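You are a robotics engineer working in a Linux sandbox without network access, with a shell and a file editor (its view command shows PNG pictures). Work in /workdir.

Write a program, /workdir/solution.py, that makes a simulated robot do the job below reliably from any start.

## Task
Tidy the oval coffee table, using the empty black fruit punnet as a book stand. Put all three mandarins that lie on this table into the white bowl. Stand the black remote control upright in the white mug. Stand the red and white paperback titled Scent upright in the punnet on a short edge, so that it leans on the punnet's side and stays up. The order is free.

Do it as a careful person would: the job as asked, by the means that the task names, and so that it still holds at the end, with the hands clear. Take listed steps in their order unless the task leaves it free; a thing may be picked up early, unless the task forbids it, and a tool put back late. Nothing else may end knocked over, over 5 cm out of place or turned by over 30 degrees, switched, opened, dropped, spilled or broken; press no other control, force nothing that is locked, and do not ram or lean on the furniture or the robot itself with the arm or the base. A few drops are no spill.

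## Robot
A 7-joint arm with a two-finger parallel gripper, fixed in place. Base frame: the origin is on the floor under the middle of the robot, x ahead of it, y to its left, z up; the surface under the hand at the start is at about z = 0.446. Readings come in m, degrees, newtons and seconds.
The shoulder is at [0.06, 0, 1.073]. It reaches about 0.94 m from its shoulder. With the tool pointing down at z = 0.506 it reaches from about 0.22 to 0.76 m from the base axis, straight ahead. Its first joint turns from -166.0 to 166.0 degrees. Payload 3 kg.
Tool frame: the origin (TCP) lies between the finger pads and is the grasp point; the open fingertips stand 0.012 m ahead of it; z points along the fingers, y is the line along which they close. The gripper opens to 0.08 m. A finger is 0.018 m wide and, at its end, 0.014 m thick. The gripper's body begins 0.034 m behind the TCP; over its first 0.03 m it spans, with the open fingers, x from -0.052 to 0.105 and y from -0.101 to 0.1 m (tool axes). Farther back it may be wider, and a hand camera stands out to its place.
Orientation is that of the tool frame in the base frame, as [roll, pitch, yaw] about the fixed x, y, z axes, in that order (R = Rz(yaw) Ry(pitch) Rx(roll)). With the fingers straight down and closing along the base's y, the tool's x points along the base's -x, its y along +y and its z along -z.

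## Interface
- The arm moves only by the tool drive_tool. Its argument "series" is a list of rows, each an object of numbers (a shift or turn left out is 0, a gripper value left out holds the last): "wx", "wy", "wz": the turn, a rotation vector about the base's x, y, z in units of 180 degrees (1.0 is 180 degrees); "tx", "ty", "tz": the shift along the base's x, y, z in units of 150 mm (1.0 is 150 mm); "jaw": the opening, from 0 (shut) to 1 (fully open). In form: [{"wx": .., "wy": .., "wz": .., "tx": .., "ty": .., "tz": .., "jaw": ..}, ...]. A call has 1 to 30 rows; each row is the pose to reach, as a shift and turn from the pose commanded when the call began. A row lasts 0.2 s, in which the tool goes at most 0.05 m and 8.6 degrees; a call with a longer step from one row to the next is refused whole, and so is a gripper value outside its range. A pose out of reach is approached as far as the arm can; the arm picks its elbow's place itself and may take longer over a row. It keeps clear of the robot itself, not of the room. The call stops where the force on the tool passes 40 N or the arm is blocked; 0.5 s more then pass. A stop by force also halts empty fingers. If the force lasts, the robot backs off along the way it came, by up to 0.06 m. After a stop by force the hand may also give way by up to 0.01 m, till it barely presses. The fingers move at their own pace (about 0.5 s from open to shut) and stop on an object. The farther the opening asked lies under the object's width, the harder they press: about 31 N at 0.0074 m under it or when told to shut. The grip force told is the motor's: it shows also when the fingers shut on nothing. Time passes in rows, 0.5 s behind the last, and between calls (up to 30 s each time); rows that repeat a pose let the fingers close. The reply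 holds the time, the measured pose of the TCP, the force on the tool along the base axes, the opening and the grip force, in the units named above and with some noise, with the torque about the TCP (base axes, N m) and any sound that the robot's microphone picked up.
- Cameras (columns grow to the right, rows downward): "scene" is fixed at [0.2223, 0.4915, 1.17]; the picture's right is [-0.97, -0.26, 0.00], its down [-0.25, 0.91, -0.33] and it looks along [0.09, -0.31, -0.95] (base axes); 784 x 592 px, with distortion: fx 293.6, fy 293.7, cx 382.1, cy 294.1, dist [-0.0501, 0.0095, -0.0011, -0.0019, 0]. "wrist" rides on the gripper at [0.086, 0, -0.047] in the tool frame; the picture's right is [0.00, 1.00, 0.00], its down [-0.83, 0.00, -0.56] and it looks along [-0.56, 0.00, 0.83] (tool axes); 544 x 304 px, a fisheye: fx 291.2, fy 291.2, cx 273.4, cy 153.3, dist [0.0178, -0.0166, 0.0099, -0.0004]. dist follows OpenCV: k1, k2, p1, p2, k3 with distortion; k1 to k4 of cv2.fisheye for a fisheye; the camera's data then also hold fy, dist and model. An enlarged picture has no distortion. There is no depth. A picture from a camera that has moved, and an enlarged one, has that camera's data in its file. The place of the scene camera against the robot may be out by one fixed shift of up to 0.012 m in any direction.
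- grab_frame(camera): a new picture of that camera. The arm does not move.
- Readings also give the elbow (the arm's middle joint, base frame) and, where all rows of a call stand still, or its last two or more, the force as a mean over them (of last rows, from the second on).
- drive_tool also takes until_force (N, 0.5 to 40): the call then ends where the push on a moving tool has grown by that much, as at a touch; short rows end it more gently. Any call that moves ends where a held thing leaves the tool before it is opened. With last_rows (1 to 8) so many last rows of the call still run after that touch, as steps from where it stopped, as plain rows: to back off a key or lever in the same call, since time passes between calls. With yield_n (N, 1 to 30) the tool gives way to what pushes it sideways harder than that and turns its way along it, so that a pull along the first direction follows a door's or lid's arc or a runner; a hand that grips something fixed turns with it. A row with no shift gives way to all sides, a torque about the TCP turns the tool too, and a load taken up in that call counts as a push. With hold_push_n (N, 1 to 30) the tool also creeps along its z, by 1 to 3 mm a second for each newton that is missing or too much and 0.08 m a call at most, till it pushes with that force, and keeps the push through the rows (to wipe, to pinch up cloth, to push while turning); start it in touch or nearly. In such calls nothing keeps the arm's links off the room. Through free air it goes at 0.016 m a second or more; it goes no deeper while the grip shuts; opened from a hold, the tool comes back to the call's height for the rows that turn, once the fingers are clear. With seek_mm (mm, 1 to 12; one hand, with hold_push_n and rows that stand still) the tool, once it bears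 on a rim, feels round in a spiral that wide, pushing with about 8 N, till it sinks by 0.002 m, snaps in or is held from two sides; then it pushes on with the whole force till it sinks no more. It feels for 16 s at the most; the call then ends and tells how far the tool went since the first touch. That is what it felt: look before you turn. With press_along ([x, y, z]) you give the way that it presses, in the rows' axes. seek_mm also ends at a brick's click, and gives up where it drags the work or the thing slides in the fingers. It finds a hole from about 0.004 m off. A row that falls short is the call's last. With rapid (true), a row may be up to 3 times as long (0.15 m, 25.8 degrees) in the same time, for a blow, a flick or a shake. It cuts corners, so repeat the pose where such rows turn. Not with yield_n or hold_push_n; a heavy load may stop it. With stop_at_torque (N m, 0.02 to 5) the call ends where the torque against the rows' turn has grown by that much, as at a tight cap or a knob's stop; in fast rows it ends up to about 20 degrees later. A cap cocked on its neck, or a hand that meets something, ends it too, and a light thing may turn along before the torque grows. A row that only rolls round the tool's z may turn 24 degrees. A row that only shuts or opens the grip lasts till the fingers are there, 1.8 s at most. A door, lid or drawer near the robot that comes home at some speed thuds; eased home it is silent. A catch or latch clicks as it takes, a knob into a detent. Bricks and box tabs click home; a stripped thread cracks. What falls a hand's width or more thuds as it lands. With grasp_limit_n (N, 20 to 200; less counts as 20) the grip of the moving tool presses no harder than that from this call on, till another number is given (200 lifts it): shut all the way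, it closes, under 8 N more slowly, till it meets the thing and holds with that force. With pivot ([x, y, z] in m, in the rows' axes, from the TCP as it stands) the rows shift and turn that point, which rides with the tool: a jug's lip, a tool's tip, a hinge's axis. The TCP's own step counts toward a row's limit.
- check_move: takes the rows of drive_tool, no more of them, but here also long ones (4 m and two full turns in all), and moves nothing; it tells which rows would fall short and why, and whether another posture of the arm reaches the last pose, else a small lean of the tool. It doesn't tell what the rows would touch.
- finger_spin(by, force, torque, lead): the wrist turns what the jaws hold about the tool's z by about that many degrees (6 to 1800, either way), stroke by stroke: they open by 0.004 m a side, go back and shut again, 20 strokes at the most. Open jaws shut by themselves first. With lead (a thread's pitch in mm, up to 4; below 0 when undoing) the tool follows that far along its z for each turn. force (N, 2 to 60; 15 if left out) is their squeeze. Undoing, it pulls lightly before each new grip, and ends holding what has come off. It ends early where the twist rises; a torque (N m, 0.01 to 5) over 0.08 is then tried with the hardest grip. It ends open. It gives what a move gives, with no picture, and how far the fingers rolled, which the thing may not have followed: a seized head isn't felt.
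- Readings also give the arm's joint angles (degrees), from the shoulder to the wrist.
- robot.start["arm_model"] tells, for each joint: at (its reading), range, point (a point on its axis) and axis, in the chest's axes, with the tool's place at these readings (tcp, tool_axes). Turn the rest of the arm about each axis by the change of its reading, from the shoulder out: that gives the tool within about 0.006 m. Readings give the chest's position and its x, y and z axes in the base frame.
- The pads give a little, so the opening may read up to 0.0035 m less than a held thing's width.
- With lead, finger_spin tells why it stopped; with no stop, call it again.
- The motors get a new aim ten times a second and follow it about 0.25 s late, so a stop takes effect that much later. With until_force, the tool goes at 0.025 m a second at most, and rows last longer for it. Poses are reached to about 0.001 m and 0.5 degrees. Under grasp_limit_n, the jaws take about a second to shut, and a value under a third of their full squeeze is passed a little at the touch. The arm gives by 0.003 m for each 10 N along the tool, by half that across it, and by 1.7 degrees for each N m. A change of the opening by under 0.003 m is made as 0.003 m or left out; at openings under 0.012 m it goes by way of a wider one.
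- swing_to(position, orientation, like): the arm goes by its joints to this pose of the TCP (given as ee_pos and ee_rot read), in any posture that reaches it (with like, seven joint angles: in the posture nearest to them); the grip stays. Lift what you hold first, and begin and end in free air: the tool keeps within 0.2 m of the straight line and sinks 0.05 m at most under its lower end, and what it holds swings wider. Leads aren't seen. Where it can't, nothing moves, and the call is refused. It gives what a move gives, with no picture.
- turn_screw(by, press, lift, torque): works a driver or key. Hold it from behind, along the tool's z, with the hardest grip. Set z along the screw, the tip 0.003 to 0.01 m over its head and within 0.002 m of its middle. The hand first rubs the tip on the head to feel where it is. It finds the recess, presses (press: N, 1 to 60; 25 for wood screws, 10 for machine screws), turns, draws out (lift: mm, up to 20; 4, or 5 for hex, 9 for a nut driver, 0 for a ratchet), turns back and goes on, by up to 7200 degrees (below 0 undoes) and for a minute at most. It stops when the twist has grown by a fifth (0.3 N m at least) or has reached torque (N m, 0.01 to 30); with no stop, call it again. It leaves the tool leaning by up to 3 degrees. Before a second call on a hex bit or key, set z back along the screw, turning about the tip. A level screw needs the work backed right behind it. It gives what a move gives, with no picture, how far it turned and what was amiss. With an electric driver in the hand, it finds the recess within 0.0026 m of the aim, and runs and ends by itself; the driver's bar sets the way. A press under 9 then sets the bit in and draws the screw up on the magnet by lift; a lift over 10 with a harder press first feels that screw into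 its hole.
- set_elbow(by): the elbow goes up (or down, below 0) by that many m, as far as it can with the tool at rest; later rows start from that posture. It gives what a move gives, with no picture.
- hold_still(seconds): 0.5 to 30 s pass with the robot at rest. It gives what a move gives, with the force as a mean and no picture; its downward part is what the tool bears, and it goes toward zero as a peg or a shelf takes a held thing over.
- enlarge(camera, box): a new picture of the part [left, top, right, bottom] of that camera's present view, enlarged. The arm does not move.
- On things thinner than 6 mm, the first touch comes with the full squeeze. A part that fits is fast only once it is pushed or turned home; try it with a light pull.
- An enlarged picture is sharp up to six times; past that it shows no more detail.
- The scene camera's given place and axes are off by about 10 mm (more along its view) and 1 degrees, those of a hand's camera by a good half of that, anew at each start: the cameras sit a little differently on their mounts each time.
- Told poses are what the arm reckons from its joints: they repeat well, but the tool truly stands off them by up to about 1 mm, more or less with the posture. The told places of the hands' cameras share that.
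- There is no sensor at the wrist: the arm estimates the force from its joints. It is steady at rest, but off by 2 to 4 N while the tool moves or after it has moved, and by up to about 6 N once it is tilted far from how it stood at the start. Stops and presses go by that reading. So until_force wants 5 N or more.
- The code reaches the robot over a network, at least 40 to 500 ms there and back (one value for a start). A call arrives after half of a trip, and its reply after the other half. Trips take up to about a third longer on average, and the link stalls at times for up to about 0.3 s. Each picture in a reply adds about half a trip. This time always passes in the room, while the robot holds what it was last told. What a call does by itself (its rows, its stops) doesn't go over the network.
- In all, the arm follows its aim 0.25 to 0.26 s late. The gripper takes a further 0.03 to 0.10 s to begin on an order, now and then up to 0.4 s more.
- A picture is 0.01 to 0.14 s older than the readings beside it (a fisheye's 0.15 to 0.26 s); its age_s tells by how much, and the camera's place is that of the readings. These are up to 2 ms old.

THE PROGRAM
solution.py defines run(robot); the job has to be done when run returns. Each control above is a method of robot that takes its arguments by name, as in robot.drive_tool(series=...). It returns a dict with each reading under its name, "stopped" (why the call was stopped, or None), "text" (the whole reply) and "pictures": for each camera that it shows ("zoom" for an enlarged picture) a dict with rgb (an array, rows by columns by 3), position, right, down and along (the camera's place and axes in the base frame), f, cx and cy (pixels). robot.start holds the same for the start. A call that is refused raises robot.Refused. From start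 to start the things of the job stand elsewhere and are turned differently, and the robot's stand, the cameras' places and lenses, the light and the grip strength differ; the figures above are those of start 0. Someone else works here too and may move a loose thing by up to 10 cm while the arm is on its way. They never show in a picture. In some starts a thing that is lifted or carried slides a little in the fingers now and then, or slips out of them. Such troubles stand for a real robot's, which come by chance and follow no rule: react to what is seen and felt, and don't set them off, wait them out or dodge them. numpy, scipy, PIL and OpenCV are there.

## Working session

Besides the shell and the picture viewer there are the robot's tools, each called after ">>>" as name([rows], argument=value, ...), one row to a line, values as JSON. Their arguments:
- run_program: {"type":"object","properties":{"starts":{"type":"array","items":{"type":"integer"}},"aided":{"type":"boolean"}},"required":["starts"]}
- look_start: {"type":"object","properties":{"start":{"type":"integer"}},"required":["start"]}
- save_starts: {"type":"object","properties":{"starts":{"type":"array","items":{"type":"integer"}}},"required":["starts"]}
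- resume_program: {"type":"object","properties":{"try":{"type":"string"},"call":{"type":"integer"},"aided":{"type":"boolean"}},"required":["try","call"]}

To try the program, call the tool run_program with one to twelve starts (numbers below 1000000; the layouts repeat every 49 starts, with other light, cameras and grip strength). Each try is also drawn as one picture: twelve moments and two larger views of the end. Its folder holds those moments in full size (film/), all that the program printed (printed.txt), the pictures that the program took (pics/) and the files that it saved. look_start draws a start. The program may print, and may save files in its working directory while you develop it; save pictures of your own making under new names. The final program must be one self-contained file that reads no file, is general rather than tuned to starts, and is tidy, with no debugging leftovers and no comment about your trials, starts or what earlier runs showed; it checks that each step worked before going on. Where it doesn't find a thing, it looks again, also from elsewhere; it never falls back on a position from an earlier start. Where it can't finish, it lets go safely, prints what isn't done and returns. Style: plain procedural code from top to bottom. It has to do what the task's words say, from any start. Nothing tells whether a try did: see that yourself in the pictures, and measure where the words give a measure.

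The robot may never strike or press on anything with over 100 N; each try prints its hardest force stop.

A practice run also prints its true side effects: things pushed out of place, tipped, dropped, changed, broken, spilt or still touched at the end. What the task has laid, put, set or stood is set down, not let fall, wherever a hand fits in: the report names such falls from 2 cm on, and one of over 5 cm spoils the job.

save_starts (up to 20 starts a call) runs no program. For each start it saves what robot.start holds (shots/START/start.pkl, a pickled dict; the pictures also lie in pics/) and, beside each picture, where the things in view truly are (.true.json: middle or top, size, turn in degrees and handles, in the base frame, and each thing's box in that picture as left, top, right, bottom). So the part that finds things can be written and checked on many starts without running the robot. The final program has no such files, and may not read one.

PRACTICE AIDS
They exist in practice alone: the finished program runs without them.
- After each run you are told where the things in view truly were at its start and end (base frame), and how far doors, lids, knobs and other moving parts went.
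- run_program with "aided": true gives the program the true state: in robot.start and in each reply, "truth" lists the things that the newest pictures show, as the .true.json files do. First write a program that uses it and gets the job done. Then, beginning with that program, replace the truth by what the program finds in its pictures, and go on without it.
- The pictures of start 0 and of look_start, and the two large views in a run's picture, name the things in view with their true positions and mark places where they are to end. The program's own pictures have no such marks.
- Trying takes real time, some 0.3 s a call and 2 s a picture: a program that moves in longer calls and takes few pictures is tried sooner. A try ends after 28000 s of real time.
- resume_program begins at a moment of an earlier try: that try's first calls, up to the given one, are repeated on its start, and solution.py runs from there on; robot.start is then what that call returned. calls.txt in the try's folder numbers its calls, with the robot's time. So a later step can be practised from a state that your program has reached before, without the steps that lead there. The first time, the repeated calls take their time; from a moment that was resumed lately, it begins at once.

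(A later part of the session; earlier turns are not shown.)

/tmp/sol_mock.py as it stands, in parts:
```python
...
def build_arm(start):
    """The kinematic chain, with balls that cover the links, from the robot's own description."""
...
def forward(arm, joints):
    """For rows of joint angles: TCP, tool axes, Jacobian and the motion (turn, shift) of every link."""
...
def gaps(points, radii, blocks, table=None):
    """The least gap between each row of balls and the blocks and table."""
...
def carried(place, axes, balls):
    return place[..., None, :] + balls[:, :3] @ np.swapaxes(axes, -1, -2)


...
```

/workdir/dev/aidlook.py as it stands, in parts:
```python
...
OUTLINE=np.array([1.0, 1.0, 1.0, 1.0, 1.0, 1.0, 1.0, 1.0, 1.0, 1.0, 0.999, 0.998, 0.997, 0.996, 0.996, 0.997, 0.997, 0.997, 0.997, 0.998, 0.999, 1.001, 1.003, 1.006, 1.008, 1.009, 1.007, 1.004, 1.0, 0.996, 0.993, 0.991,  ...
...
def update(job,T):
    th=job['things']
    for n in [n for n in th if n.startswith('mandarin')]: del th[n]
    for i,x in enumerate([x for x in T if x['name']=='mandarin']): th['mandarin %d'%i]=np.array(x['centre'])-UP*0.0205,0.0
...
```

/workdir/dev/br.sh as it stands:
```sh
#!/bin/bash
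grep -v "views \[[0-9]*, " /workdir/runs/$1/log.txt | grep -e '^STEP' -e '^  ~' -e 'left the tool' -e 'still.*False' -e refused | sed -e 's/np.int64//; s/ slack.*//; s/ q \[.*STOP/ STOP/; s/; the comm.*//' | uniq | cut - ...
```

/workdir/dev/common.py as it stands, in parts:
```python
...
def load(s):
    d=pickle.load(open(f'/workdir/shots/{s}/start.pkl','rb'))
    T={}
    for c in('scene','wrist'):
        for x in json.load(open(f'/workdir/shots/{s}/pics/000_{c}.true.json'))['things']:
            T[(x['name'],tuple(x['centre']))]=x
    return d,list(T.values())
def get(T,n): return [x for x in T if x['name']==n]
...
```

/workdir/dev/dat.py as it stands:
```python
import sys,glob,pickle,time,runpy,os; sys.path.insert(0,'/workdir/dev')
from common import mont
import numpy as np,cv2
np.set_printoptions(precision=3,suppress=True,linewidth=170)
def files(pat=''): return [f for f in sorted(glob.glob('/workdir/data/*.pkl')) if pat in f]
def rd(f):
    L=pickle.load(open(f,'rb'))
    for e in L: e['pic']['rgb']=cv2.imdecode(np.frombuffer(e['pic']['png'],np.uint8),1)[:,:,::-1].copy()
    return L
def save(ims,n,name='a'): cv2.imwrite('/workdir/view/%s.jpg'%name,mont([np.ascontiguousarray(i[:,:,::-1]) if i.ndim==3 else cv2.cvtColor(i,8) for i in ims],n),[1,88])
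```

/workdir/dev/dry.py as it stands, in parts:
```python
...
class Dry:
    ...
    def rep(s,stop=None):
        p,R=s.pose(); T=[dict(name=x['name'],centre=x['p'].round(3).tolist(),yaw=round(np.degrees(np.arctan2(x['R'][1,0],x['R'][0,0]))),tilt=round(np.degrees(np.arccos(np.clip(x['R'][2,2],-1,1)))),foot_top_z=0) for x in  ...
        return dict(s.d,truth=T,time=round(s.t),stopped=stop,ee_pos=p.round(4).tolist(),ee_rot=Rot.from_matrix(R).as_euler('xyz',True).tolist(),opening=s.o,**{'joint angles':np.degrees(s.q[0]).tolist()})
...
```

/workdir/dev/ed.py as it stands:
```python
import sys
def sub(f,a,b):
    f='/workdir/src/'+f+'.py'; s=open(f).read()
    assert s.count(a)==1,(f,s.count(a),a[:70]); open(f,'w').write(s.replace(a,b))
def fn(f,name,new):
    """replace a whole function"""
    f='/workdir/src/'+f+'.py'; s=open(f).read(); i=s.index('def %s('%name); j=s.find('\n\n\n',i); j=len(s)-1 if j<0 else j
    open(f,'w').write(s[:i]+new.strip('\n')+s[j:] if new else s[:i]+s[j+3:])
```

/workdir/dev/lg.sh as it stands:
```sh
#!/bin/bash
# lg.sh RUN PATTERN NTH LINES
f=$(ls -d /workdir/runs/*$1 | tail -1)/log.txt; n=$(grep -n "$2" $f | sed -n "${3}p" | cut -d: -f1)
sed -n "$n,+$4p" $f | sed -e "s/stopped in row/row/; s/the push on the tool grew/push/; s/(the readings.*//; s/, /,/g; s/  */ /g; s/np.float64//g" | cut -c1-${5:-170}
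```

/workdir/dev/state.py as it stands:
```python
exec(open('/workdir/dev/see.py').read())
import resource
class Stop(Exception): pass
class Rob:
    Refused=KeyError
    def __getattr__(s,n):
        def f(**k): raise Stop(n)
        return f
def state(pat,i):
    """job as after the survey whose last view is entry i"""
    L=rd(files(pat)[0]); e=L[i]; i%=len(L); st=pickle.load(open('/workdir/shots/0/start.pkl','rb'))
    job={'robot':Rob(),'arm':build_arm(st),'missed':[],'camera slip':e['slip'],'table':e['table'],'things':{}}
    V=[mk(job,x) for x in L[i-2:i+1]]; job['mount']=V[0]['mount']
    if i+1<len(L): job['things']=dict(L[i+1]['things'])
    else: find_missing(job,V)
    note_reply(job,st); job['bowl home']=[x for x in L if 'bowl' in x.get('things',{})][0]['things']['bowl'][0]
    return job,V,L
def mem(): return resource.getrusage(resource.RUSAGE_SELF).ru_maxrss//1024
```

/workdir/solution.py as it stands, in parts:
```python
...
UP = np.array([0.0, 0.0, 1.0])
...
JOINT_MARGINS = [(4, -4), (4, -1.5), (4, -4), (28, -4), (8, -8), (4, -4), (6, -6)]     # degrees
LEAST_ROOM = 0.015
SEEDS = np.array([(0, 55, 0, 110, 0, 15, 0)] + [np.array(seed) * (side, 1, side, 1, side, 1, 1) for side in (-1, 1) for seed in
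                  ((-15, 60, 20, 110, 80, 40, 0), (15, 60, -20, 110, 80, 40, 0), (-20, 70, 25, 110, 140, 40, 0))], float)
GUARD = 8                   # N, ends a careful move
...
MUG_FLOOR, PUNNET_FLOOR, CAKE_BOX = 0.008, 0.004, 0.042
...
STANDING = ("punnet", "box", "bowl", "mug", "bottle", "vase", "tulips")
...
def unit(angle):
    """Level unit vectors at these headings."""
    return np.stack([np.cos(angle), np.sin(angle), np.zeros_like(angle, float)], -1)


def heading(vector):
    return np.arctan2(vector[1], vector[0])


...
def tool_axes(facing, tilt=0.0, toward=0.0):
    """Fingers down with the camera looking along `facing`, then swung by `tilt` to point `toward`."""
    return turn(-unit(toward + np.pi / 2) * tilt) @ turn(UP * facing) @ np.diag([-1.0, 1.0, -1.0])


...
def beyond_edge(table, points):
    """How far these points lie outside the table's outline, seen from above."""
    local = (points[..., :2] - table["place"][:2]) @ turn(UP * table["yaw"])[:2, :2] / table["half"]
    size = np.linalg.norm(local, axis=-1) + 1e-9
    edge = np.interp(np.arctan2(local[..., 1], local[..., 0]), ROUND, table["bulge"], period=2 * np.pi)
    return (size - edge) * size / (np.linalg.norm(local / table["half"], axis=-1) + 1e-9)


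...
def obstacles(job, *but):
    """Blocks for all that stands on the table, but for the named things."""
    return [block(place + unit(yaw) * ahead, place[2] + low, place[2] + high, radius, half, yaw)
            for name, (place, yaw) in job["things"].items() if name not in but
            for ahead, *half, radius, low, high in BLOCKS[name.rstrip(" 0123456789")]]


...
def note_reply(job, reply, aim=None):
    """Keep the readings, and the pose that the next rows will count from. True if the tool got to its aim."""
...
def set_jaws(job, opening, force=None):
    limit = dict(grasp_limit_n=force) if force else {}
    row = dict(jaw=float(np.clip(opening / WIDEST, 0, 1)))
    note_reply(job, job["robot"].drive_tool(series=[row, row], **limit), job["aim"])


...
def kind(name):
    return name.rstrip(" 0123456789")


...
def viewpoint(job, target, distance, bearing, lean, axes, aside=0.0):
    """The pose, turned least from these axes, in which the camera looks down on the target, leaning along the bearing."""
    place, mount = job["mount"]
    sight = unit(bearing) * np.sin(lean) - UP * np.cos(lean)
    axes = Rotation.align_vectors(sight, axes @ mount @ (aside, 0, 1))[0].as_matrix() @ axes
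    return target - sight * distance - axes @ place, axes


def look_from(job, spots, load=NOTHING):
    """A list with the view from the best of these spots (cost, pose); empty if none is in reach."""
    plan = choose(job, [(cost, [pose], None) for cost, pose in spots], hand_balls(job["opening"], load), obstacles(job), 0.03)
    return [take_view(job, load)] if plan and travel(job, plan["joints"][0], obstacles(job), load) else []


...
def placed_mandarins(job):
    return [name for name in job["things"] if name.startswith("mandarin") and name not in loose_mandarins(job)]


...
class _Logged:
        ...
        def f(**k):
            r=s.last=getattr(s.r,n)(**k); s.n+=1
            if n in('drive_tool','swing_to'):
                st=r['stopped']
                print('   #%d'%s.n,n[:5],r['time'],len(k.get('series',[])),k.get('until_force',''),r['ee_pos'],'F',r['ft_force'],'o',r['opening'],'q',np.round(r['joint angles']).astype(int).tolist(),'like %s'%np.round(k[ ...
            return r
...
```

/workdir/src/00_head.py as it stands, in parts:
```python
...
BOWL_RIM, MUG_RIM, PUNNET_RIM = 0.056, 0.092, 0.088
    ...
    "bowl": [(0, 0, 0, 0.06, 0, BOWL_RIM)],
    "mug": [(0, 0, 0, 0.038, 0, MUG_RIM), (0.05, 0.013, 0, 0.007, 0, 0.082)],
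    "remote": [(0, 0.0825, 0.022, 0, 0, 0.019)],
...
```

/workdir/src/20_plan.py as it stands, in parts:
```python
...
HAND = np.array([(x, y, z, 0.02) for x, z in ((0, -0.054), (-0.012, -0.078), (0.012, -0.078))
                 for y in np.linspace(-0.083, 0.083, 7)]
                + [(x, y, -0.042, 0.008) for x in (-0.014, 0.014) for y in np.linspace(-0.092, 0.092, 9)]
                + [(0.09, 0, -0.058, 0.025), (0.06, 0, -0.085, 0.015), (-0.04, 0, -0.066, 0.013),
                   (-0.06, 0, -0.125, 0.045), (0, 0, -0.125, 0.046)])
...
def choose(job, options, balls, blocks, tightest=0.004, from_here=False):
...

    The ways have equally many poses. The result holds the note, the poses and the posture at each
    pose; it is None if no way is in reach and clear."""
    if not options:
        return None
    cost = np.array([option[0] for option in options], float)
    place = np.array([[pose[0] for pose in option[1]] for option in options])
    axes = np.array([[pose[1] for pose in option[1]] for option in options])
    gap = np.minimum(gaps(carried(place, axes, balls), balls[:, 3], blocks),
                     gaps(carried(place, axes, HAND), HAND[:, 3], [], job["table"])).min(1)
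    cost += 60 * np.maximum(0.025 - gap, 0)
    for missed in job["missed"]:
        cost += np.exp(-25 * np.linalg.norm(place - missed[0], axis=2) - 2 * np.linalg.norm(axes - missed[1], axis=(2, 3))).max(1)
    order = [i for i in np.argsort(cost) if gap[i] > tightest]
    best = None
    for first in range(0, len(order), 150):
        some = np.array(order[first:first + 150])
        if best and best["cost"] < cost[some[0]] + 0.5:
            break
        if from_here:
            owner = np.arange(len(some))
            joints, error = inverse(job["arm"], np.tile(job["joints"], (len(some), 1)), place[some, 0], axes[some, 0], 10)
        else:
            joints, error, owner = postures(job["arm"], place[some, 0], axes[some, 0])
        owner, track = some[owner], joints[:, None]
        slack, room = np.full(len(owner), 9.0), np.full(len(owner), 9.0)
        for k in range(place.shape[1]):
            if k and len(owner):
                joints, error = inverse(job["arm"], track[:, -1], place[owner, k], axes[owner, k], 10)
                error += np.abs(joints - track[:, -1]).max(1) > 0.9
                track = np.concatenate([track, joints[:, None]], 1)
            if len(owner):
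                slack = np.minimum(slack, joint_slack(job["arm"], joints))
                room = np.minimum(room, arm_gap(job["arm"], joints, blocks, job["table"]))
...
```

```bash
cd /workdir && cat dev/dry.py dev/dryall.sh dev/mka.sh; cat dev/aidlook.py | head -70
```

```text
# kinematic stand-in for the robot with crude attach rules
import sys,runpy,time,io,contextlib,traceback; sys.path.insert(0,'/workdir/dev')
from common import *
from scipy.spatial.transform import Rotation as Rot
M=runpy.run_path(__import__('os').environ.get('SOL','/workdir/solution.py')); UP=M['UP']; turn=M['turn']; unit=M['unit']
class Dry:
    class Refused(Exception): pass
    def __init__(s,n):
        d,T=load(n); T=[x for x in T if x['name'] in('mandarin','rice bowl','mug','television remote','paperback','fruit punnet')]
        s.T=[dict(name=x['name'],p=np.array(x['centre']),R=turn(UP*np.radians(x['yaw']))) for x in T]; s.z=get(T,'fruit punnet')[0]['centre'][2]-0.086
        s.arm=M['build_arm'](d); s.arm['range']=np.radians(d['arm_model']['range']); s.q=np.radians([d['joint angles']]); s.o=0.08; s.held=None; s.t=0; s.d=d; s.aim=s.pose(); s.start=s.rep(); s.bad=0
    def pose(s): p,R=M['forward'](s.arm,s.q)[:2]; return p[0],R[0]
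    def rep(s,stop=None):
        p,R=s.pose(); T=[dict(name=x['name'],centre=x['p'].round(3).tolist(),yaw=round(np.degrees(np.arctan2(x['R'][1,0],x['R'][0,0]))),tilt=round(np.degrees(np.arccos(np.clip(x['R'][2,2],-1,1)))),foot_top_z=0) for x in s.T]
        return dict(s.d,truth=T,time=round(s.t),stopped=stop,ee_pos=p.round(4).tolist(),ee_rot=Rot.from_matrix(R).as_euler('xyz',True).tolist(),opening=s.o,**{'joint angles':np.degrees(s.q[0]).tolist()})
    def follow(s):
        if s.held: x,g,w=s.held; x['p'],x['R']=M['joined'](s.pose(),g)
    def attach(s,x,w): p,R=s.pose(); s.held=x,((x['p']-p)@R,R.T@x['R']),w
    def swing_to(s,position,orientation,like): s.q=np.radians([like]); s.follow(); s.t+=1.7; s.aim=s.pose(); return s.rep()
    def drive_tool(s,series,until_force=None,**k):
        if s.held and s.held[2]==0: s.held=None
        p0,R0=s.aim; s.t+=0.5+0.2*len(series); X=lambda n:[x for x in s.T if x['name']==n]
        for r in series:
            g=lambda *a:np.array([r.get(x,0) for x in a]); old=s.pose(); s.aim=p0+g('tx','ty','tz')*0.15,turn(g('wx','wy','wz')*np.pi)@R0
            s.q,e=M['inverse'](s.arm,s.q,*s.aim,10); p,R=s.pose(); s.follow()
            if e[0]>0.003: print('  SHORT',e); s.aim=s.pose(); return s.rep('short')
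            want=r.get('jaw',-1)*0.08; bk=X('paperback')[0]; bw=X('rice bowl')[0]
            if s.held and s.held[2]==0:
                bk['p'][2]=s.z+0.008
                if M['lowest_tip']((p,R),s.o)>s.z+0.018: s.held=None
            if want>=0:
                if s.held and s.held[2] and want>s.held[2]:
                    x=s.held[0]; s.held=None
                    if x['name']=='mandarin': off=np.linalg.norm((x['p']-bw['p'])[:2]); z=s.z+(np.interp(off,*M['BOWL_SEAT']) if off<0.04 else 0.0205); print('   fall',round((x['p'][2]-z)*1000)); x['p'][2]=z; x['in']=off<0.04
                if not s.held and want==0:
                    for x in s.T:
                        d=np.linalg.norm(x['p']-p); n=x['name']
                        if n=='mandarin' and d<0.012: s.attach(x,0.043)
                        if n=='television remote' and d<0.072 and abs((x['p']-p)@R[:,1])<0.017: s.attach(x,0.044)
                        if n=='rice bowl' and d<0.1 and s.o<0.02 and not s.held: v=(x['p']-p)[:2]; x['p'][:2]=p[:2]+v/np.linalg.norm(v)*0.055; s.attach(x,0.003)
                        if n=='paperback' and d<0.15 and abs(R[2,1])>0.6:
                            n_=-unit(M['heading'](R[:,2])); x['p'],x['R']=M['swung']((x['p'],x['R']),x['p']-n_*(np.abs(n_@x['R'])@[0.0935,0.064,0])-UP*0.008,np.cross(n_,UP)*np.arccos(abs(R[2,1]))); s.attach(x,0.016)
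                s.o=max(want,s.held[2] if s.held else 0)
            if not s.held and until_force==16 and abs(s.o-0.07)<1e-4:
                q=np.abs((p+R[:,2]*0.008-bk['p'])@bk['R'])
                if q[0]<0.0935+0.0095 and q[1]<0.064+0.0095: s.attach(bk,0)
            if until_force==M['TOUCH']:
                if s.held and s.held[0]['p'][2]<s.z+(0.0905 if s.held[2]>0.03 else 0.1395): s.aim=s.pose(); return s.rep('as much as was asked')
            if not s.held and s.o>0.079 and until_force==16:
                for x in X('mandarin'):
                    if np.linalg.norm(x['p']-p)<0.06: x['p'][:2]+=(p-old[0])[:2]*0.7
            if s.held and s.held[2]==0.044:
                r_=s.held[0]; tip=r_['p']+r_['R'][:,1]*0.07*np.sign(-r_['R'][2,1])
                for x in X('mandarin'):
                    if np.linalg.norm(x['p']-tip)<0.034: x['p'][:2]+=(p-old[0])[:2]
            if not s.held and abs(s.o-0.05)<1e-4 and p[2]<s.z+0.055 and until_force and 0.04<np.linalg.norm((bw['p']-p)[:2])<0.068+0.031*(abs(R[2,1])>0.1):
                for x in [bw]+[x for x in X('mandarin') if x.get('in')]: x['p'][:2]+=(p-old[0])[:2]
        return s.rep()
    def grab_frame(s,**k): return s.rep()
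    enlarge=hold_still=grab_frame
if __name__=='__main__':
    quiet=sys.argv[1]=='-q'
    for n in sys.argv[1+quiet:]:
        t=time.time(); b=io.StringIO(); r=Dry(int(n))
        with contextlib.redirect_stdout(b if quiet else sys.stdout):
            try: M['run'](r)
            except Exception as e: print('EXC',traceback.format_exc()[-600:])
        L=b.getvalue().splitlines()
        print(n,'%.0fs'%(time.time()-t),'T%d'%r.t,' '.join(l.split()[1][:4]+l.split()[1][-1] if l.startswith('STEP') else l.split()[1] if 'fall' in l else l.strip() for l in L if not l.startswith(('   state','   in hand'))),flush=True)
#!/bin/bash
cd /tmp; export OMP_NUM_THREADS=1 OPENBLAS_NUM_THREADS=1
echo "$@" | tr ' ' '\n' | xargs -P${P:-2} -I{} timeout 400 python /workdir/dev/dry.py -q {} 2>&1 | sort -n | cut -c1-230
#!/bin/bash
cd /workdir; cat src/00_head.py src/10_arm.py src/20_plan.py src/30_move.py dev/aidlook.py src/60_handle.py src/70_run.py $1 dev/wrap.py > ${OUT:-solution.py}


import pickle
np.set_printoptions(precision=3,suppress=True,linewidth=170)
OUTLINE=np.array([1.0, 1.0, 1.0, 1.0, 1.0, 1.0, 1.0, 1.0, 1.0, 1.0, 0.999, 0.998, 0.997, 0.996, 0.996, 0.997, 0.997, 0.997, 0.997, 0.998, 0.999, 1.001, 1.003, 1.006, 1.008, 1.009, 1.007, 1.004, 1.0, 0.996, 0.993, 0.991, 0.99, 0.989, 0.989, 0.988, 0.987, 0.986, 0.985, 0.983, 0.98, 0.978, 0.977, 0.977, 0.976, 0.976, 0.976, 0.975, 0.975, 0.976, 0.976, 0.977, 0.977, 0.978, 0.979, 0.981, 0.984, 0.988, 0.993, 0.997, 0.999, 1.0, 1.0, 1.0, 1.0, 1.0, 1.0, 1.0, 1.0, 1.0, 1.0, 1.0, 1.0, 1.0, 1.0, 1.0, 1.0, 1.0, 1.0, 1.0, 1.0, 1.001, 1.003, 1.009, 1.021, 1.036, 1.047, 1.05, 1.048, 1.043, 1.038, 1.033, 1.029, 1.026, 1.024, 1.02, 1.016, 1.009, 1.002, 0.995, 0.989, 0.982, 0.976, 0.971, 0.968, 0.967, 0.968, 0.97, 0.973, 0.977, 0.981, 0.985, 0.99,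 0.994, 0.998, 1.003, 1.007, 1.012, 1.017, 1.022, 1.027, 1.032, 1.037, 1.042, 1.046, 1.049, 1.051, 1.052, 1.051, 1.049, 1.046, 1.043, 1.039, 1.036, 1.034, 1.031, 1.027, 1.02, 1.011, 1.005, 1.001, 1.0, 1.0, 1.0])
LOG=[]
def view_pose(target,distance,facing,lean):
    axes=tool_axes(facing,lean-np.radians(34),facing); along=unit(facing)*np.sin(lean)-UP*np.cos(lean)
    return target-along*distance-axes@np.array([0.086,0,-0.047]),axes
def shot(job,tag,load=NOTHING):
    note_reply(job,job['robot'].hold_still(seconds=0.5),job['aim'])
    r=job['robot'].enlarge(camera='wrist',box=[0,0,544,304]) if len(load)>1 else job['robot'].grab_frame(camera='wrist')
    T=[x for x in r['truth'] if 'button' not in x['name']]
    LOG.append(dict(tag=tag,pic=list(r['pictures'].values())[-1],pose=job['pose'],opening=job['opening'],truth=T,load=load,time=job['reply']['time'],things=dict(job['things'])))
    if type(job['robot']).__name__!='Dry': pickle.dump([{k:v for k,v in e.items() if k not in('pic','scene')} for e in LOG],open('log.pkl','wb'))
    return T
def set_things(job,T):
    th=job['things']; z=job['table']['place'][2]
    for x in T:
        n=x['name']; c=np.array(x['centre']); y=np.radians(x['yaw']); foot=np.array([c[0],c[1],z])
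        if n=='rice bowl': th['bowl']=foot,y
        if n=='mug': th['mug']=foot-unit(y)*0.0155,y
        if n=='fruit punnet': th['punnet']=foot+UP*CAKE_BOX,y
        if n=='television remote' and job.get('held')!='remote':
            th.pop('remote',0); th.pop('upright remote',0)
            if x['tilt']<20 or x['tilt']>160: th['remote']=foot,y+np.pi/2
            else: th['upright remote']=th['mug'] if 'mug' in th else (foot,0)
        if n=='paperback' and job.get('held')!='book':
            th.pop('book',0); th.pop('upright book',0)
            if x['tilt']<20 or x['tilt']>160: th['book']=foot,y+np.pi
            else: th['upright book']=foot+UP*CAKE_BOX,th['punnet'][1]
def first_survey(job):
    T=[x for x in job['robot'].start['truth'] if 'yaw' in x]; p=[x for x in T if x['name']=='fruit punnet'][0]; c=np.array(p['centre']); z=c[2]-0.086; a=np.radians(p['yaw']+71)
    f=lambda u,v: np.array([c[0],c[1],z])+unit(a)*u+unit(a+np.pi/2)*v
    real=dict(place=f(0.495,0.038),yaw=a+0.08,half=np.array([0.585,0.29]),bulge=OUTLINE); S=job['arm']['shoulder']
    LOG.append(dict(tag='start',pic=job['robot'].start['pictures']['wrist'],scene=job['robot'].start['pictures']['scene'],table=real,truth=T,pose=job['pose'],opening=job['opening'],load=NOTHING,time=0))
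    drive(job,[raised(job['aim'],0.98-job['pose'][0][2])],0.2); az=outward(job,job['pose'][0])
    job['table']=dict(place=UP*0.9,yaw=0,half=np.array([2.,2.]),bulge=OUTLINE)
    for d,fc in ((-30,0),(-10,-60),(10,60),(30,0)):
        b=choose(job,[(0,[view_pose(np.array([S[0],S[1],0.45])+unit(az+np.radians(d))*0.56,0.63,az+np.radians(d+fc),np.radians(15))],0)],hand_balls(0.08),[])
        if b and travel(job,b['joints'][0],[]): shot(job,'rough')
    job['far']=real
    overview(job,(0.38,0.12,-0.14,-0.4),'first')
    job['table']=real
    job['things'].update(box=(f(0.021,-0.031),np.radians(p['yaw']+4)),bottle=(f(0.68,0.175),0),vase=(f(0.82,0.02),0),tulips=(f(0.83,0.045),0))
    set_things(job,T); update(job,T)
def overview(job,us,tag):
    t=job['far']; T={}
    for u in us:
        target=t['place']+unit(t['yaw'])*u+unit(t['yaw']+np.pi/2)*0.04
        b=choose(job,[(k,[view_pose(target,0.62,t['yaw']+np.pi/2,np.radians(8+8*k))],0) for k in range(3)],hand_balls(0.08),obstacles(job),0.03)
        if b and travel(job,b['joints'][0],obstacles(job)): T.update({(x['name'],tuple(np.round(x['centre'],2))):x for x in shot(job,tag)})
        else: print('  no overview',u,bool(b))
    return list(T.values())
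def update(job,T):
    th=job['things']
    for n in [n for n in th if n.startswith('mandarin')]: del th[n]
    for i,x in enumerate([x for x in T if x['name']=='mandarin']): th['mandarin %d'%i]=np.array(x['centre'])-UP*0.0205,0.0
def survey(job):
    if abs(job['opening']-0.08)>0.002: set_jaws(job,0.08)
    us=(0.1,-0.25) if (job['pose'][0]-job['table']['place'])@unit(job['table']['yaw'])>-0.07 else (-0.25,0.1)
    T=overview(job,us,'over'); set_things(job,T); update(job,T); th=job['things']; z=job['table']['place'][2]
    print('   state',{n[-1]:((th[n][0]-th['bowl'][0]+UP*0.0205)*1000).round().astype(int).tolist() for n in th if n.startswith('mand')},[(x['name'][-6:],x['centre'][:2],x['yaw'],x['tilt']) for x in T if x['name'] in('television remote','paperback','rice bowl')])
def look_at(job,name,load=NOTHING):
    T=shot(job,name,load); th=job['things']
    if name.startswith('mandarin'):
        M=[np.array(x['centre'])-UP*0.0205 for x in T if x['name']=='mandarin']
        if not M: return False
        th[name]=min(M,key=lambda p:np.linalg.norm(p-th[name][0])),0.0; return True
    full=dict(bowl='rice bowl',mug='mug',remote='television remote',book='paperback',punnet='fruit punnet')[name]
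```

```bash
cd /workdir && cat > dev/t.py <<'EOF'
from ed import *
sub('20_plan','''    gap = np.minimum(gaps(carried(place, axes, balls), balls[:, 3], blocks),
                     gaps(carried(place, axes, HAND), HAND[:, 3], [], job["table"])).min(1)
    cost += 60 * np.maximum(0.025 - gap, 0)
    for missed in job["missed"]:
        cost += np.exp(-25 * np.linalg.norm(place - missed[0], axis=2) - 2 * np.linalg.norm(axes - missed[1], axis=(2, 3))).max(1)
    order = [i for i in np.argsort(cost) if gap[i] > tightest]
    best = None
    for first in range(0, len(order), 150):
        some = np.array(order[first:first + 150])
        if best and best["cost"] < cost[some[0]] + 0.5:
            break
        if from_here:
''','''    for missed in job["missed"]:
        cost += np.exp(-25 * np.linalg.norm(place - missed[0], axis=2) - 2 * np.linalg.norm(axes - missed[1], axis=(2, 3))).max(1)
    best, gap = None, np.zeros(len(cost))
    for some in np.array_split(np.argsort(cost), len(cost) // 200 + 1):
        if best and best["cost"] < cost[some[0]] + 0.4:
            break
        gap[some] = np.minimum(gaps(carried(place[some], axes[some], balls), balls[:, 3], blocks),
                               gaps(carried(place[some], axes[some], HAND), HAND[:, 3], [], job["table"])).min(1)
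        cost[some] += 60 * np.maximum(0.025 - gap[some], 0) + 200 * np.maximum(0.008 - gap[some], 0)
        wrists = np.linalg.norm(place[some] - axes[some, ..., 2] * FLANGE - job["arm"]["shoulder"], axis=2).max(1)
        some = some[(gap[some] > tightest) & (wrists < LONGEST_REACH) & (cost[some] < (best["cost"] if best else np.inf))]
        if not len(some):
            continue
        if from_here:
''')
sub('00_head','(0, 0, 0, 0.038, 0, MUG_RIM)','(0, 0, 0, 0.04, 0, MUG_RIM)')
EOF
cd dev; python t.py; cd ..; python - <<'EOF'
exec(open('/workdir/dev/state.py').read())
st=pickle.load(open('/workdir/shots/0/start.pkl','rb')); a=build_arm(st); print((a['points']-a['tcp'])@a['tool'])
R=np.random.default_rng(0); q=a['range'][:,0]+R.random((200000,7))*np.ptp(a['range'],axis=1); q[:,3]=a['range'][3,0]
p,t=forward(a,q)[:2]
for F in (0.2,0.21,0.22): print(F,np.linalg.norm(p-t[:,:,2]*F-a['shoulder'],axis=1).max())
import json; print([ (x['name'],x['size']) for x in rd(files('029_start319')[0])[0]['truth'] if 'size' in x][:8])
EOF
```

```text
[[ 0.456 -0.217 -0.204]
 [ 0.456 -0.217 -0.204]
 [ 0.393 -0.189 -0.512]
 [ 0.321 -0.154 -0.494]
 [ 0.079 -0.038 -0.207]
 [ 0.079 -0.038 -0.207]
 [ 0.    -0.    -0.1  ]]
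0.2 0.8065286481489684
0.21 0.8062952864788093
0.22 0.8072157596992933
[('mandarin', [0.048, 0.048, 0.044]), ('rice bowl', [0.12, 0.114, 0.056]), ('mandarin', [0.048, 0.048, 0.044]), ('television remote', [0.044, 0.165, 0.017]), ('mug', [0.109, 0.076, 0.092]), ('paperback', [0.187, 0.128, 0.016]), ('fruit punnet', [0.185, 0.125, 0.088]), ('mandarin', [0.048, 0.048, 0.044])]
```

```bash
cd /workdir && cat > dev/t.py <<'EOF'
from ed import *
sub('00_head','LEAST_ROOM = 0.015\n','LEAST_ROOM = 0.015\nFLANGE, LONGEST_REACH = 0.207, 0.81     # the wrist lies so far behind the TCP, and gets no farther from the shoulder\n')
sub('00_head','(0, 0, 0, 0.04, 0, MUG_RIM), (0.05, 0.013, 0, 0.007, 0, 0.082)','(0, 0, 0, 0.039, 0, MUG_RIM), (0.05, 0.012, 0, 0.01, 0, 0.082)')
s=open('dry.py').read()
s=s.replace("""M=runpy.run_path(__import__('os').environ.get('SOL','/workdir/solution.py')); UP=M['UP']; turn=M['turn']; unit=M['unit']
""","""import glob,os,resource
for _f in sorted(glob.glob('/workdir/src/*.py')): exec(compile(open(_f).read(),_f,'exec'))
M=globals(); np.set_printoptions(precision=3,suppress=True,linewidth=170)
exec([l for l in open('/workdir/dev/aidlook.py') if l.startswith('OUTLINE')][0])
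def truth(job):
    r=job['robot']; th={}; k=1
    for x in r.T:
        if r.held and r.held[0] is x and r.held[2]>0.01: continue
        n,c=x['name'],x['p']; y=heading(x['R'][:,0]); foot=np.array([c[0],c[1],r.z]); flat=abs(x['R'][2,2])>0.94
        if n=='rice bowl': th['bowl']=foot,y
        if n=='mug': th['mug']=foot-unit(y)*0.0155,y
        if n=='fruit punnet': th['punnet']=foot+UP*CAKE_BOX,y
        if n=='television remote': th['remote' if flat else 'upright remote']=foot,y+np.pi/2
        if n=='paperback': th['book' if flat else 'upright book']=(foot,y+np.pi) if flat else (foot+UP*CAKE_BOX,heading(x['R'][:,1]))
        if n=='mandarin': th['mandarin %d'%k]=c-UP*0.0205,0.0; k+=1
    return th
def survey(job):
    set_jaws(job,0.08); job['things']={**{n:v for n,v in job['things'].items() if n in STANDING},**truth(job)}; t=job['table']
    look_from(job,[(0,viewpoint(job,t['place']-unit(t['yaw'])*0.12,0.66,t['yaw']+np.pi/2,l,tool_axes(t['yaw']+np.pi/2))) for l in (0.14,0.3)])
def take_view(job,load): pass
def first_survey(job):
    c,y=truth(job)['punnet']; a=y+np.radians(71); f=lambda u,v: c-UP*CAKE_BOX+unit(a)*u+unit(a+np.pi/2)*v
    job['table']=dict(place=f(0.495,0.038),yaw=a+0.08,half=np.array([0.585,0.29]),bulge=OUTLINE); job['mount']=np.array([0.086,0,-0.047]),np.array([[0,1,0],[-0.829,0,-0.559],[-0.559,0,0.829]]).T
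    job['things'].update(box=(f(0.021,-0.031),y+np.radians(4)),bottle=(f(0.68,0.175),0),vase=(f(0.82,0.02),0),tulips=(f(0.82,0.02),0)); survey(job); return True
def look_at(job,name,load):
    r=job['robot']; note_reply(job,r.rep(),job['aim']); r.looks+=1; th=job['things']
    if r.looks==r.shake and name!='punnet':
        x=min(r.T,key=lambda x:np.linalg.norm((x['p']-th[name][0])[:2])+x.get('in',0)); rad=dict(mandarin=0.024,bowl=0.06,mug=0.06,remote=0.06,book=0.1)[kind(name)]
        for _ in range(50):
            d=unit(r.R.uniform(0,7))*r.R.uniform(0.03,0.1); q=th[name][0]+d
            if beyond_edge(job['table'],q)<-0.05 and gaps((q+UP*0.01)[None],rad,obstacles(job,name,*placed_mandarins(job)))>0.005 and np.linalg.norm(q[:2])<max(0.8,np.linalg.norm(x['p'][:2])):
                for y in [x]+[y for y in r.T if y.get('in') and name=='bowl']: y['p']=y['p']+d
                print('MOVED',name[:4]); break
    th[name]=min([v for n,v in truth(job).items() if kind(n)==kind(name) and all(np.linalg.norm(v[0]-w[0])>0.001 for o,w in th.items() if o!=name and kind(o)==kind(n))],key=lambda v:np.linalg.norm(v[0]-th[name][0])); return True
def still_there(*a): return True
def _named(f):
    def g(job,name):
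        b=job['reply']; f(job,name)
        if job['reply'] is not b: print('STEP',f.__name__,name)
    return g
for _n in 'mandarin_to_bowl pull_bowl hook_mandarin rake_mandarin return_bowl remote_to_mug book_to_punnet'.split(): globals()[_n]=_named(globals()[_n])
""").replace("d,T=load(n);","s.R=np.random.default_rng(n); s.looks=0; s.shake=s.R.integers(1,11) if n>=49 else -1; d,T=load(n%49);").replace("'T%d'%r.t,","'T%d M%d'%(r.t,resource.getrusage(0).ru_maxrss>>10),").replace("l.split()[1][:4]+l.split()[1][-1]","l.split()[1][:3]").replace("l.split()[1] if 'fall' in l else","'' if 'fall' in l else")
open('dry.py','w').write(s)
EOF
cd dev; python t.py; cd ..; time bash dev/dryall.sh 25 41
```

```text
25 20s T241 M143 pul  man  man  man ret rem boo boo The job is done.
41 56s T283 M279  man  man rak  man rem boo boo boo boo The job is done.
real	0m56.794s
user	1m15.642s
sys	0m1.560s
```

```bash
cd /workdir && bash dev/br.sh 029_start24 | tail -18; echo; bash dev/br.sh 029_start446 | tail -17; echo;  bash dev/br.sh 029_start42; grep -c "left the tool" runs/029*/log.txt | tr '\n' ' '; grep -h "still.*view" runs/029*/log.txt | awk '{print $3,$6}' | sort | awk '{a[$1]=a[$1]" "$2} END{for(k in a) print k,a[k]}'; grep -h "still mug" runs/029*/log.txt | sort | uniq -c
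```

```text
  ~ remote remote_ways ('(1, 80)', 'c1.29
   #210 drive 402.4 5  [0.4291, 0.307, 0.5223] F [0.9, 0.4, -0.5] o 0.0 STOP stopped in row 5: the held thing left the tool
STEP remote_to_mug remote cpu 1
  ~ remote remote_ways ('(1, 72)', 'c1.93
  ~ mug mug_ways ('300', 'c0.85
  ~ mug mug_ways ('270', 'c1.31
STEP remote_to_mug remote cpu 3
  ~ book shove_ways ('(3.141592653589793, 0, 0)', 'c0.79
STEP book_to_punnet book cpu 11
  ~ book scoop_ways ('((-1, -1, (-0.046), -14), (0.3490658503988659))', 'c2.26
   #322 drive 609.4 20  [0.3606, 0.216, 0.6578] F [-0.7, -0.6, -0.8] o 0.0 STOP stopped in row 17: the held thing left the tool
STEP book_to_punnet book cpu 3
  ~ book scoop_ways ('((-1, -1, 0, 14), (0.3490658503988659))', 'c2.66
  ~ punnet punnet_ways ('(-1.5707963267948966, 3.141592653589793)', 'c-0.43
STEP book_to_punnet book cpu 3
  ~ remote remote_ways ('(1, 63)', 'c2.66
  ~ mug mug_ways ('345', 'c0.95
STEP remote_to_mug remote cpu 2

STEP return_bowl bowl cpu 1
  ~ remote remote_ways None
STEP remote_to_mug remote cpu 1
  ~ remote remote_ways None
STEP remote_to_mug remote cpu 1
  ~ book shove_ways ('(3.141592653589793, 0, -0.016)', 'c0.40
STEP book_to_punnet book cpu 11
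  ~ book scoop_ways ('((-1, -1, (-0.046), 0), (0.6283185307179586))', 'c2.58
  ~ punnet punnet_ways ('(-1.5707963267948966, 3.141592653589793)', 'c-0.46
STEP book_to_punnet book cpu 4
  ~ remote remote_ways ('(1, 80)', 'c2.44
   #298 swing 580.5 0  [0.3794, 0.2656, 0.5483] F [-4.6, -0.4, -0.9] o 0.0 STOP the held thing left the tool
  ~ mug mug_ways None
STEP remote_to_mug remote cpu 1
  ~ remote remote_ways ('(1, 72)', 'c1.15
  ~ mug mug_ways ('270', 'c0.77
STEP remote_to_mug remote cpu 2

  ~ bowl pull_ways None
  ~ book shove_ways ('(0, -15, -0.016)', 'c1.61
STEP book_to_punnet book cpu 9
  ~ bowl pull_ways None
  ~ book scoop_ways ('((1, -1, (0.046), 84), (0.3490658503988659))', 'c2.06
A swing was refused: it found no way there; nothing moved
  ~ punnet punnet_ways ('(1.5707963267948966, 3.141592653589793)', 'c0.25
STEP book_to_punnet book cpu 4
  ~ bowl pull_ways None
  ~ remote slide_ways ('((0, 0), 3.141592653589793, 0, 0, 0.13)', 'c4.84
STEP remote_to_mug remote cpu 4
  ~ bowl pull_ways None
  ~ bowl pull_ways ('(4, 0, 17, -1)', 'c3.29
STEP pull_bowl bowl cpu 1
  ~ bowl pull_ways ('(0, 0, 17, -1)', 'c0.00
STEP pull_bowl bowl cpu 1
  ~ mandarin 1 mandarin_ways ('(460, 0.0)', 'c0.00
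   #195 drive 430.7 5  [0.537, -0.1096, 0.5599] F [-2.1, -1.6, 1.8] o 0.0321 STOP stopped in row 5: the held thing left the tool
STEP mandarin_to_bowl mandarin 1 cpu 2
  ~ mandarin 2 mandarin_ways ('(437, 0.0)', 'c0.03
  ~ bowl bowl_ways ('(165, (1))', 'c4.37
STEP mandarin_to_bowl mandarin 2 cpu 4
  ~ mandarin 2 mandarin_ways ('(23, 0.0)', 'c0.01
  ~ bowl bowl_ways ('(255, (117))', 'c6.28
STEP mandarin_to_bowl mandarin 2 cpu 6
  ~ mandarin 1 mandarin_ways ('(529, 0.0)', 'c0.00
   #288 drive 605.0 5  [0.5095, 0.0601, 0.5605] F [-1.2, -1.6, 0.0] o 0.033 STOP stopped in row 5: the held thing left the tool
STEP mandarin_to_bowl mandarin 1 cpu 1
  ~ mandarin 2 mandarin_ways ('(161, 0.0)', 'c0.02
  ~ bowl bowl_ways ('(210, (48))', 'c6.41
STEP mandarin_to_bowl mandarin 2 cpu 2
  ~ bowl push_ways None
  ~ bowl pull_ways ('(19, -20, 17, 1)', 'c3.35
STEP return_bowl bowl cpu 4
  ~ remote remote_ways ('(1, 48)', 'c0.90
  ~ mug mug_ways ('225', 'c0.56
STEP remote_to_mug remote cpu 3
runs/029_start10/log.txt:0 runs/029_start12/log.txt:0 runs/029_start216/log.txt:0 runs/029_start22/log.txt:0 runs/029_start24/log.txt:2 runs/029_start28/log.txt:0 runs/029_start31/log.txt:2 runs/029_start319/log.txt:0 runs/029_start371/log.txt:0 runs/029_start41/log.txt:0 runs/029_start42/log.txt:2 runs/029_start446/log.txt:1 punnet  0.54 0.56 0.59 0.60 0.60 0.66 0.69 0.71 0.73 0.74
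bowl  0.32 0.33 0.35 0.35 0.35 0.38 0.38 0.39 0.39 0.39 0.39 0.43 0.43 0.43 0.46 0.46 0.47 0.48 0.49 0.51 0.51 0.53 0.54 0.54 0.55 0.56 0.59 0.67 0.68 0.68 0.68 0.69 0.70 0.73 0.76 0.78
     12   = still mug True
```

```bash
cd /workdir && bash dev/lg.sh 029_start24 "remote_ways ('(1, 72" 1 36 125 | grep -v swing; bash dev/lg.sh 029_start446 "TRY remote" 1 18 125 | grep -v swing; cat > dev/t.py <<'EOF'
exec(open('/workdir/dev/see.py').read())
L=rd(files('029_start24')[0]); I=[i for i,e in enumerate(L) if 'mug' in e['tag']]; print(I)
for i in I:
    e=L[i]; x=[x for x in e['truth'] if 'remote' in x['name']]
    if x: print(i,x[0]['tilt'],x[0]['foot_top_z'],(np.array(x[0]['centre'])-e['pose'][0])@e['pose'][1],e['load'][:,:3].mean(0))
L2=rd(files('029_start446')[0]); J=[i for i,e in enumerate(L2) if 'remote' in e['tag']]
save([L[i]['pic']['rgb'] for i in (I[0]-1,I[1],I[-2])]+[L2[i]['pic']['rgb'] for i in (J[0]-2,J[0],J[1])],3)
EOF
python dev/t.py
```

```text
 ~ remote remote_ways ('(1,72)','c6.02 slack 0.26 room 0.071 gap 0.028')
 #111 drive 223.7 4 [0.42,0.299,0.5051] F [0.3,0.3,-2.4] o 0.066 q [68,75,-17,102,142,18,58] 
 #112 drive 225.8 7 8 [0.4281,0.3075,0.4709] F [-1.0,-2.0,-2.3] o 0.066 q [67,82,-17,94,140,16,61] 
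 #113 drive 227.2 2 [0.428,0.3074,0.4709] F [-1.4,-1.9,-1.1] o 0.0436 q [67,82,-17,94,140,16,61] 
 #114 drive 228.9 5 [0.4277,0.3074,0.5314] F [0.5,-0.8,-4.0] o 0.0436 q [67,71,-17,104,138,16,60] 
 = find mandarin 1 views [24] False 0.06 
 = find mandarin 1 views [25] True 1.05 [0.753 0.34 0.455] err [-0.1 0.8 0.8]
 ~ mandarin 1 rake_ways ('((2.9001738927194847),0.115,0,9,-10)','c4.51 slack 0.03 room 0.024 gap 0.006')
 #140 drive 278.1 4 [0.7611,0.318,0.6323] F [-2.5,0.3,-5.9] o 0.0436 q [40,85,-12,63,-118,53,-192] 
 #141 drive 280.6 9 8 [0.7613,0.318,0.5878] F [-2.1,-1.0,-5.8] o 0.0436 q [38,96,-12,50,-116,53,-195] 
 #142 drive 284.0 13 8 [0.7021,0.3331,0.5875] F [-0.7,-0.3,-6.6] o 0.0436 q [45,87,-10,67,-116,59,-188] 
 #143 drive 287.3 13 8 [0.6416,0.3483,0.5872] F [-0.2,-0.8,-6.1] o 0.0436 q [51,82,-9,78,-114,64,-184] 
 #144 drive 289.2 6 [0.6417,0.3471,0.6568] F [-1.7,-1.2,-6.3] o 0.0436 q [52,70,-10,91,-115,64,-184] 
 TRY remote_to_mug remote
 #187 drive 359.8 2 [0.3648,0.4723,1.0426] F [-2.2,-0.1,-1.6] o 0.0655 q [51,17,5,98,5,87,16] 
 = find remote views [37] True 0.61 [0.319 0.31 0.445] err [-0.6 -2.1 -0. ] -0.2
 ~ remote remote_ways None
STEP remote_to_mug remote cpu 1
 #193 drive 369.8 2 [0.2837,0.271,0.5702] F [-1.0,1.2,-0.5] o 0.0796 q [13,62,20,128,-141,22,-63] 
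 = find punnet views [38,39,40] True 0.79 [0.303 0.615 0.487] err [ 0.4 -0. -0. ] -179.8
 = find box views [38,39,40] True 0.41 [0.292 0.579 0.445] 
 = find book views [38,39,40] True 0.77 [0.505 0.149 0.445] err [ 1.7 -1.7 -0. ] 0.0
 = find bowl views [38,39,40] True 0.86 [0.717 0.349 0.445] err [ 0.1 -1.7 -0. ]
 = find mug views [38,39,40] True 0.86 [0.558 0.539 0.445] err [ 1.7 -1.6 0. ] -1.1
[40, 41, 42, 43, 62, 63, 64]
40 96 [0.581, 0.746] [ 0.039 -0.     0.027] [ 0.04  -0.     0.021]
41 41 [0.75, 0.799] [0.039 0.    0.031] [ 0.04  -0.     0.021]
42 99 [0.579, 0.745] [0.038 0.    0.031] [ 0.04  -0.     0.021]
43 41 [0.75, 0.799] [0.038 0.    0.031] [ 0.04  -0.     0.021]
62 93 [0.578, 0.744] [ 0.036 -0.     0.031] [ 0.036 -0.     0.028]
63 31 [0.738, 0.789] [0.036 0.    0.031] [ 0.036 -0.     0.028]
64 93 [0.46, 0.626] [ 0.036 -0.     0.031] [nan nan nan]/workdir/dev/t.py:5: RuntimeWarning: Mean of empty slice.
  if x: print(i,x[0]['tilt'],x[0]['foot_top_z'],(np.array(x[0]['centre'])-e['pose'][0])@e['pose'][1],e['load'][:,:3].mean(0))
numpy/_core/_methods.py:136: RuntimeWarning: invalid value encountered in divide
  ret = um.true_divide(
```

View /workdir/view/a.jpg

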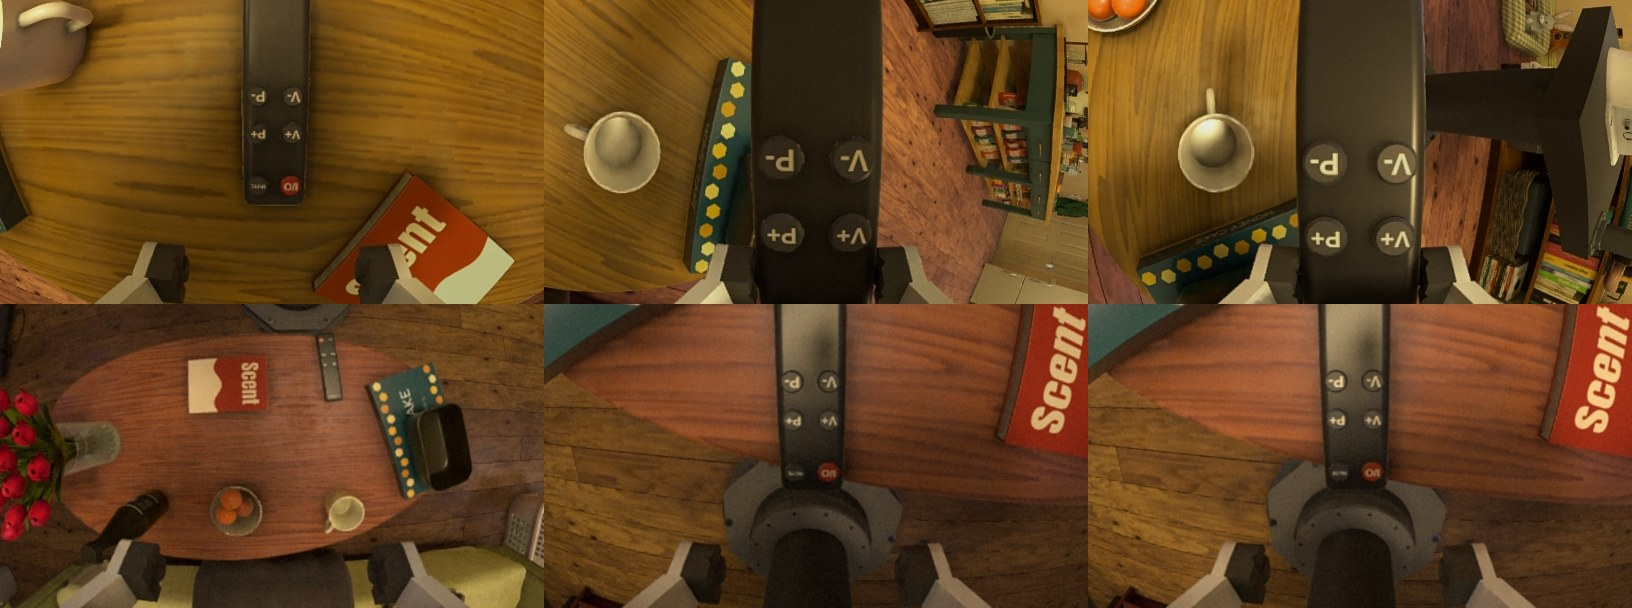

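```bash
cd /workdir && cat > dev/t.py <<'EOF'
exec(open('/workdir/dev/see.py').read())
for f in files('02'):
    L=pickle.load(open(f,'rb')); o=[]
    for i,e in enumerate(L):
        n=len(e['load']); nm={1:'mandarin',18:'remote'}.get(n,'paperback')
        X=[x for x in e['truth'] if nm in x['name']]
        if n and X:
            x=min(X,key=lambda x:np.linalg.norm(x['centre']-e['pose'][0])); c=(np.array(x['centre'])-e['pose'][0])@e['pose'][1]; d=((c-e['load'][:,:3].mean(0))*1000).round().astype(int)
            if n>1 or np.abs(d).max()>3: o.append('%s%d,%d'%(nm[0].upper(),d[0],d[2])+('@%d'%x['tilt'] if n==18 and abs(x['tilt']-90)<25 else ''))
    if o: print(f[14:-4].replace('_start',':'),' '.join(o))
EOF
python dev/t.py;  bash dev/lg.sh 029_start24 "mug_ways ('300" 1 6 125 | grep -v swing
```

```text
020:108 R-1,0@90 P0,2
020:164 R-1,0@90
020:216 R0,0@90 P0,2
020:24 R0,1@102
020:55 R0,1@90 P-1,1
023:164 R0,0@90 P0,1
023:216 R5,1@90 P0,3
023:24 R-1,0@90 P0,3
023:271 R0,1@90 R0,0@90 P-1,4
023:319 R1,0@90 P0,7
023:371 R1,0@90 P1,11
023:429 R0,0@90 P0,2
023:446 M76,139 R12,3@90 P7,15
023:497 R3,4@90 P0,3
023:548 R-1,1@90 P1,1
023:598 R0,7@98 P-1,5
023:650 R-1,0@90 P-1,9
 ~ mug mug_ways ('300','c0.85 slack 0.43 room 0.026 gap 0.043')
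 #247 drive 464.8 1 [0.3616,0.4959,0.7076] F [-0.3,-1.8,-2.6] o 0.0436 q [46,54,-3,110,99,71,-162] 
 #248 drive 467.4 14 8 [0.3614,0.4959,0.6742] F [-1.7,-3.5,-0.3] o 0.0436 q [45,59,-2,106,99,71,-164] STOP row 9: the force o
 #249 drive 468.6 7 5.5 [0.3615,0.4956,0.6741] F [-0.9,-2.7,-0.6] o 0.0436 q [45,59,-2,106,99,71,-164] STOP row 2: the force 
 #250 drive 470.1 4 [0.3611,0.4956,0.7078] F [0.4,-0.7,-2.3] o 0.0436 q [45,54,-2,110,98,71,-162] 
 = find mug views [42] False 0.06 Traceback (most recent call last):
  File "/workdir/dev/t.py", line 5, in <module>
    n=len(e['load']); nm={1:'mandarin',18:'remote'}.get(n,'paperback')
          ~^^^^^^^^
KeyError: 'load'
```

```bash
cd /workdir && sed -i "s/for f in files('02'):/for f in files('028')+files('029'):/" dev/t.py && python dev/t.py
```

```text
028:24 R0,5@104 R-1,8 R2,0@90 R2,0 R4,3@92 R9,4 R8,4@92
028:3 R207,-56 R121,368 R8,-1@90 R8,-2 R8,-2@90 P3,7 P3,7
028:37 R1,1@90 R0,2 R0,2@90 P0,3 P1,4
029:10 M0,4 M0,4 R1,0@90 R1,4 P-1,7 P0,7
029:12 R3,0@90 R3,1 P1,4 P1,4
029:216 R2,0@90 R-1,8 R8,12@98 R8,13 R2,1@90 R2,1 P0,3 P0,2
029:22 R1,0@90 R1,-1 P-2,3 P-2,4
029:24 R1,2@101 R2,2 R-2,6@96 R-2,9 R-2,9@99 R-2,10 P0,3 P0,3 R0,4@93 R0,3
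029:28 R2,1@90 R1,2 P3,6 P3,6
029:31 R3,2@90 R2,2
029:319 R-1,4@94 R-1,4 P1,2 P1,3
029:371 R0,2@90 R-1,1 P3,7 P3,7
029:41 R0,1@90 R0,1 R0,3@92 R0,2
029:42 P0,1 P1,1 P0,1 R1,0@90 R1,2
029:446 P2,10 P2,10 R1,1@90 R2,5
```

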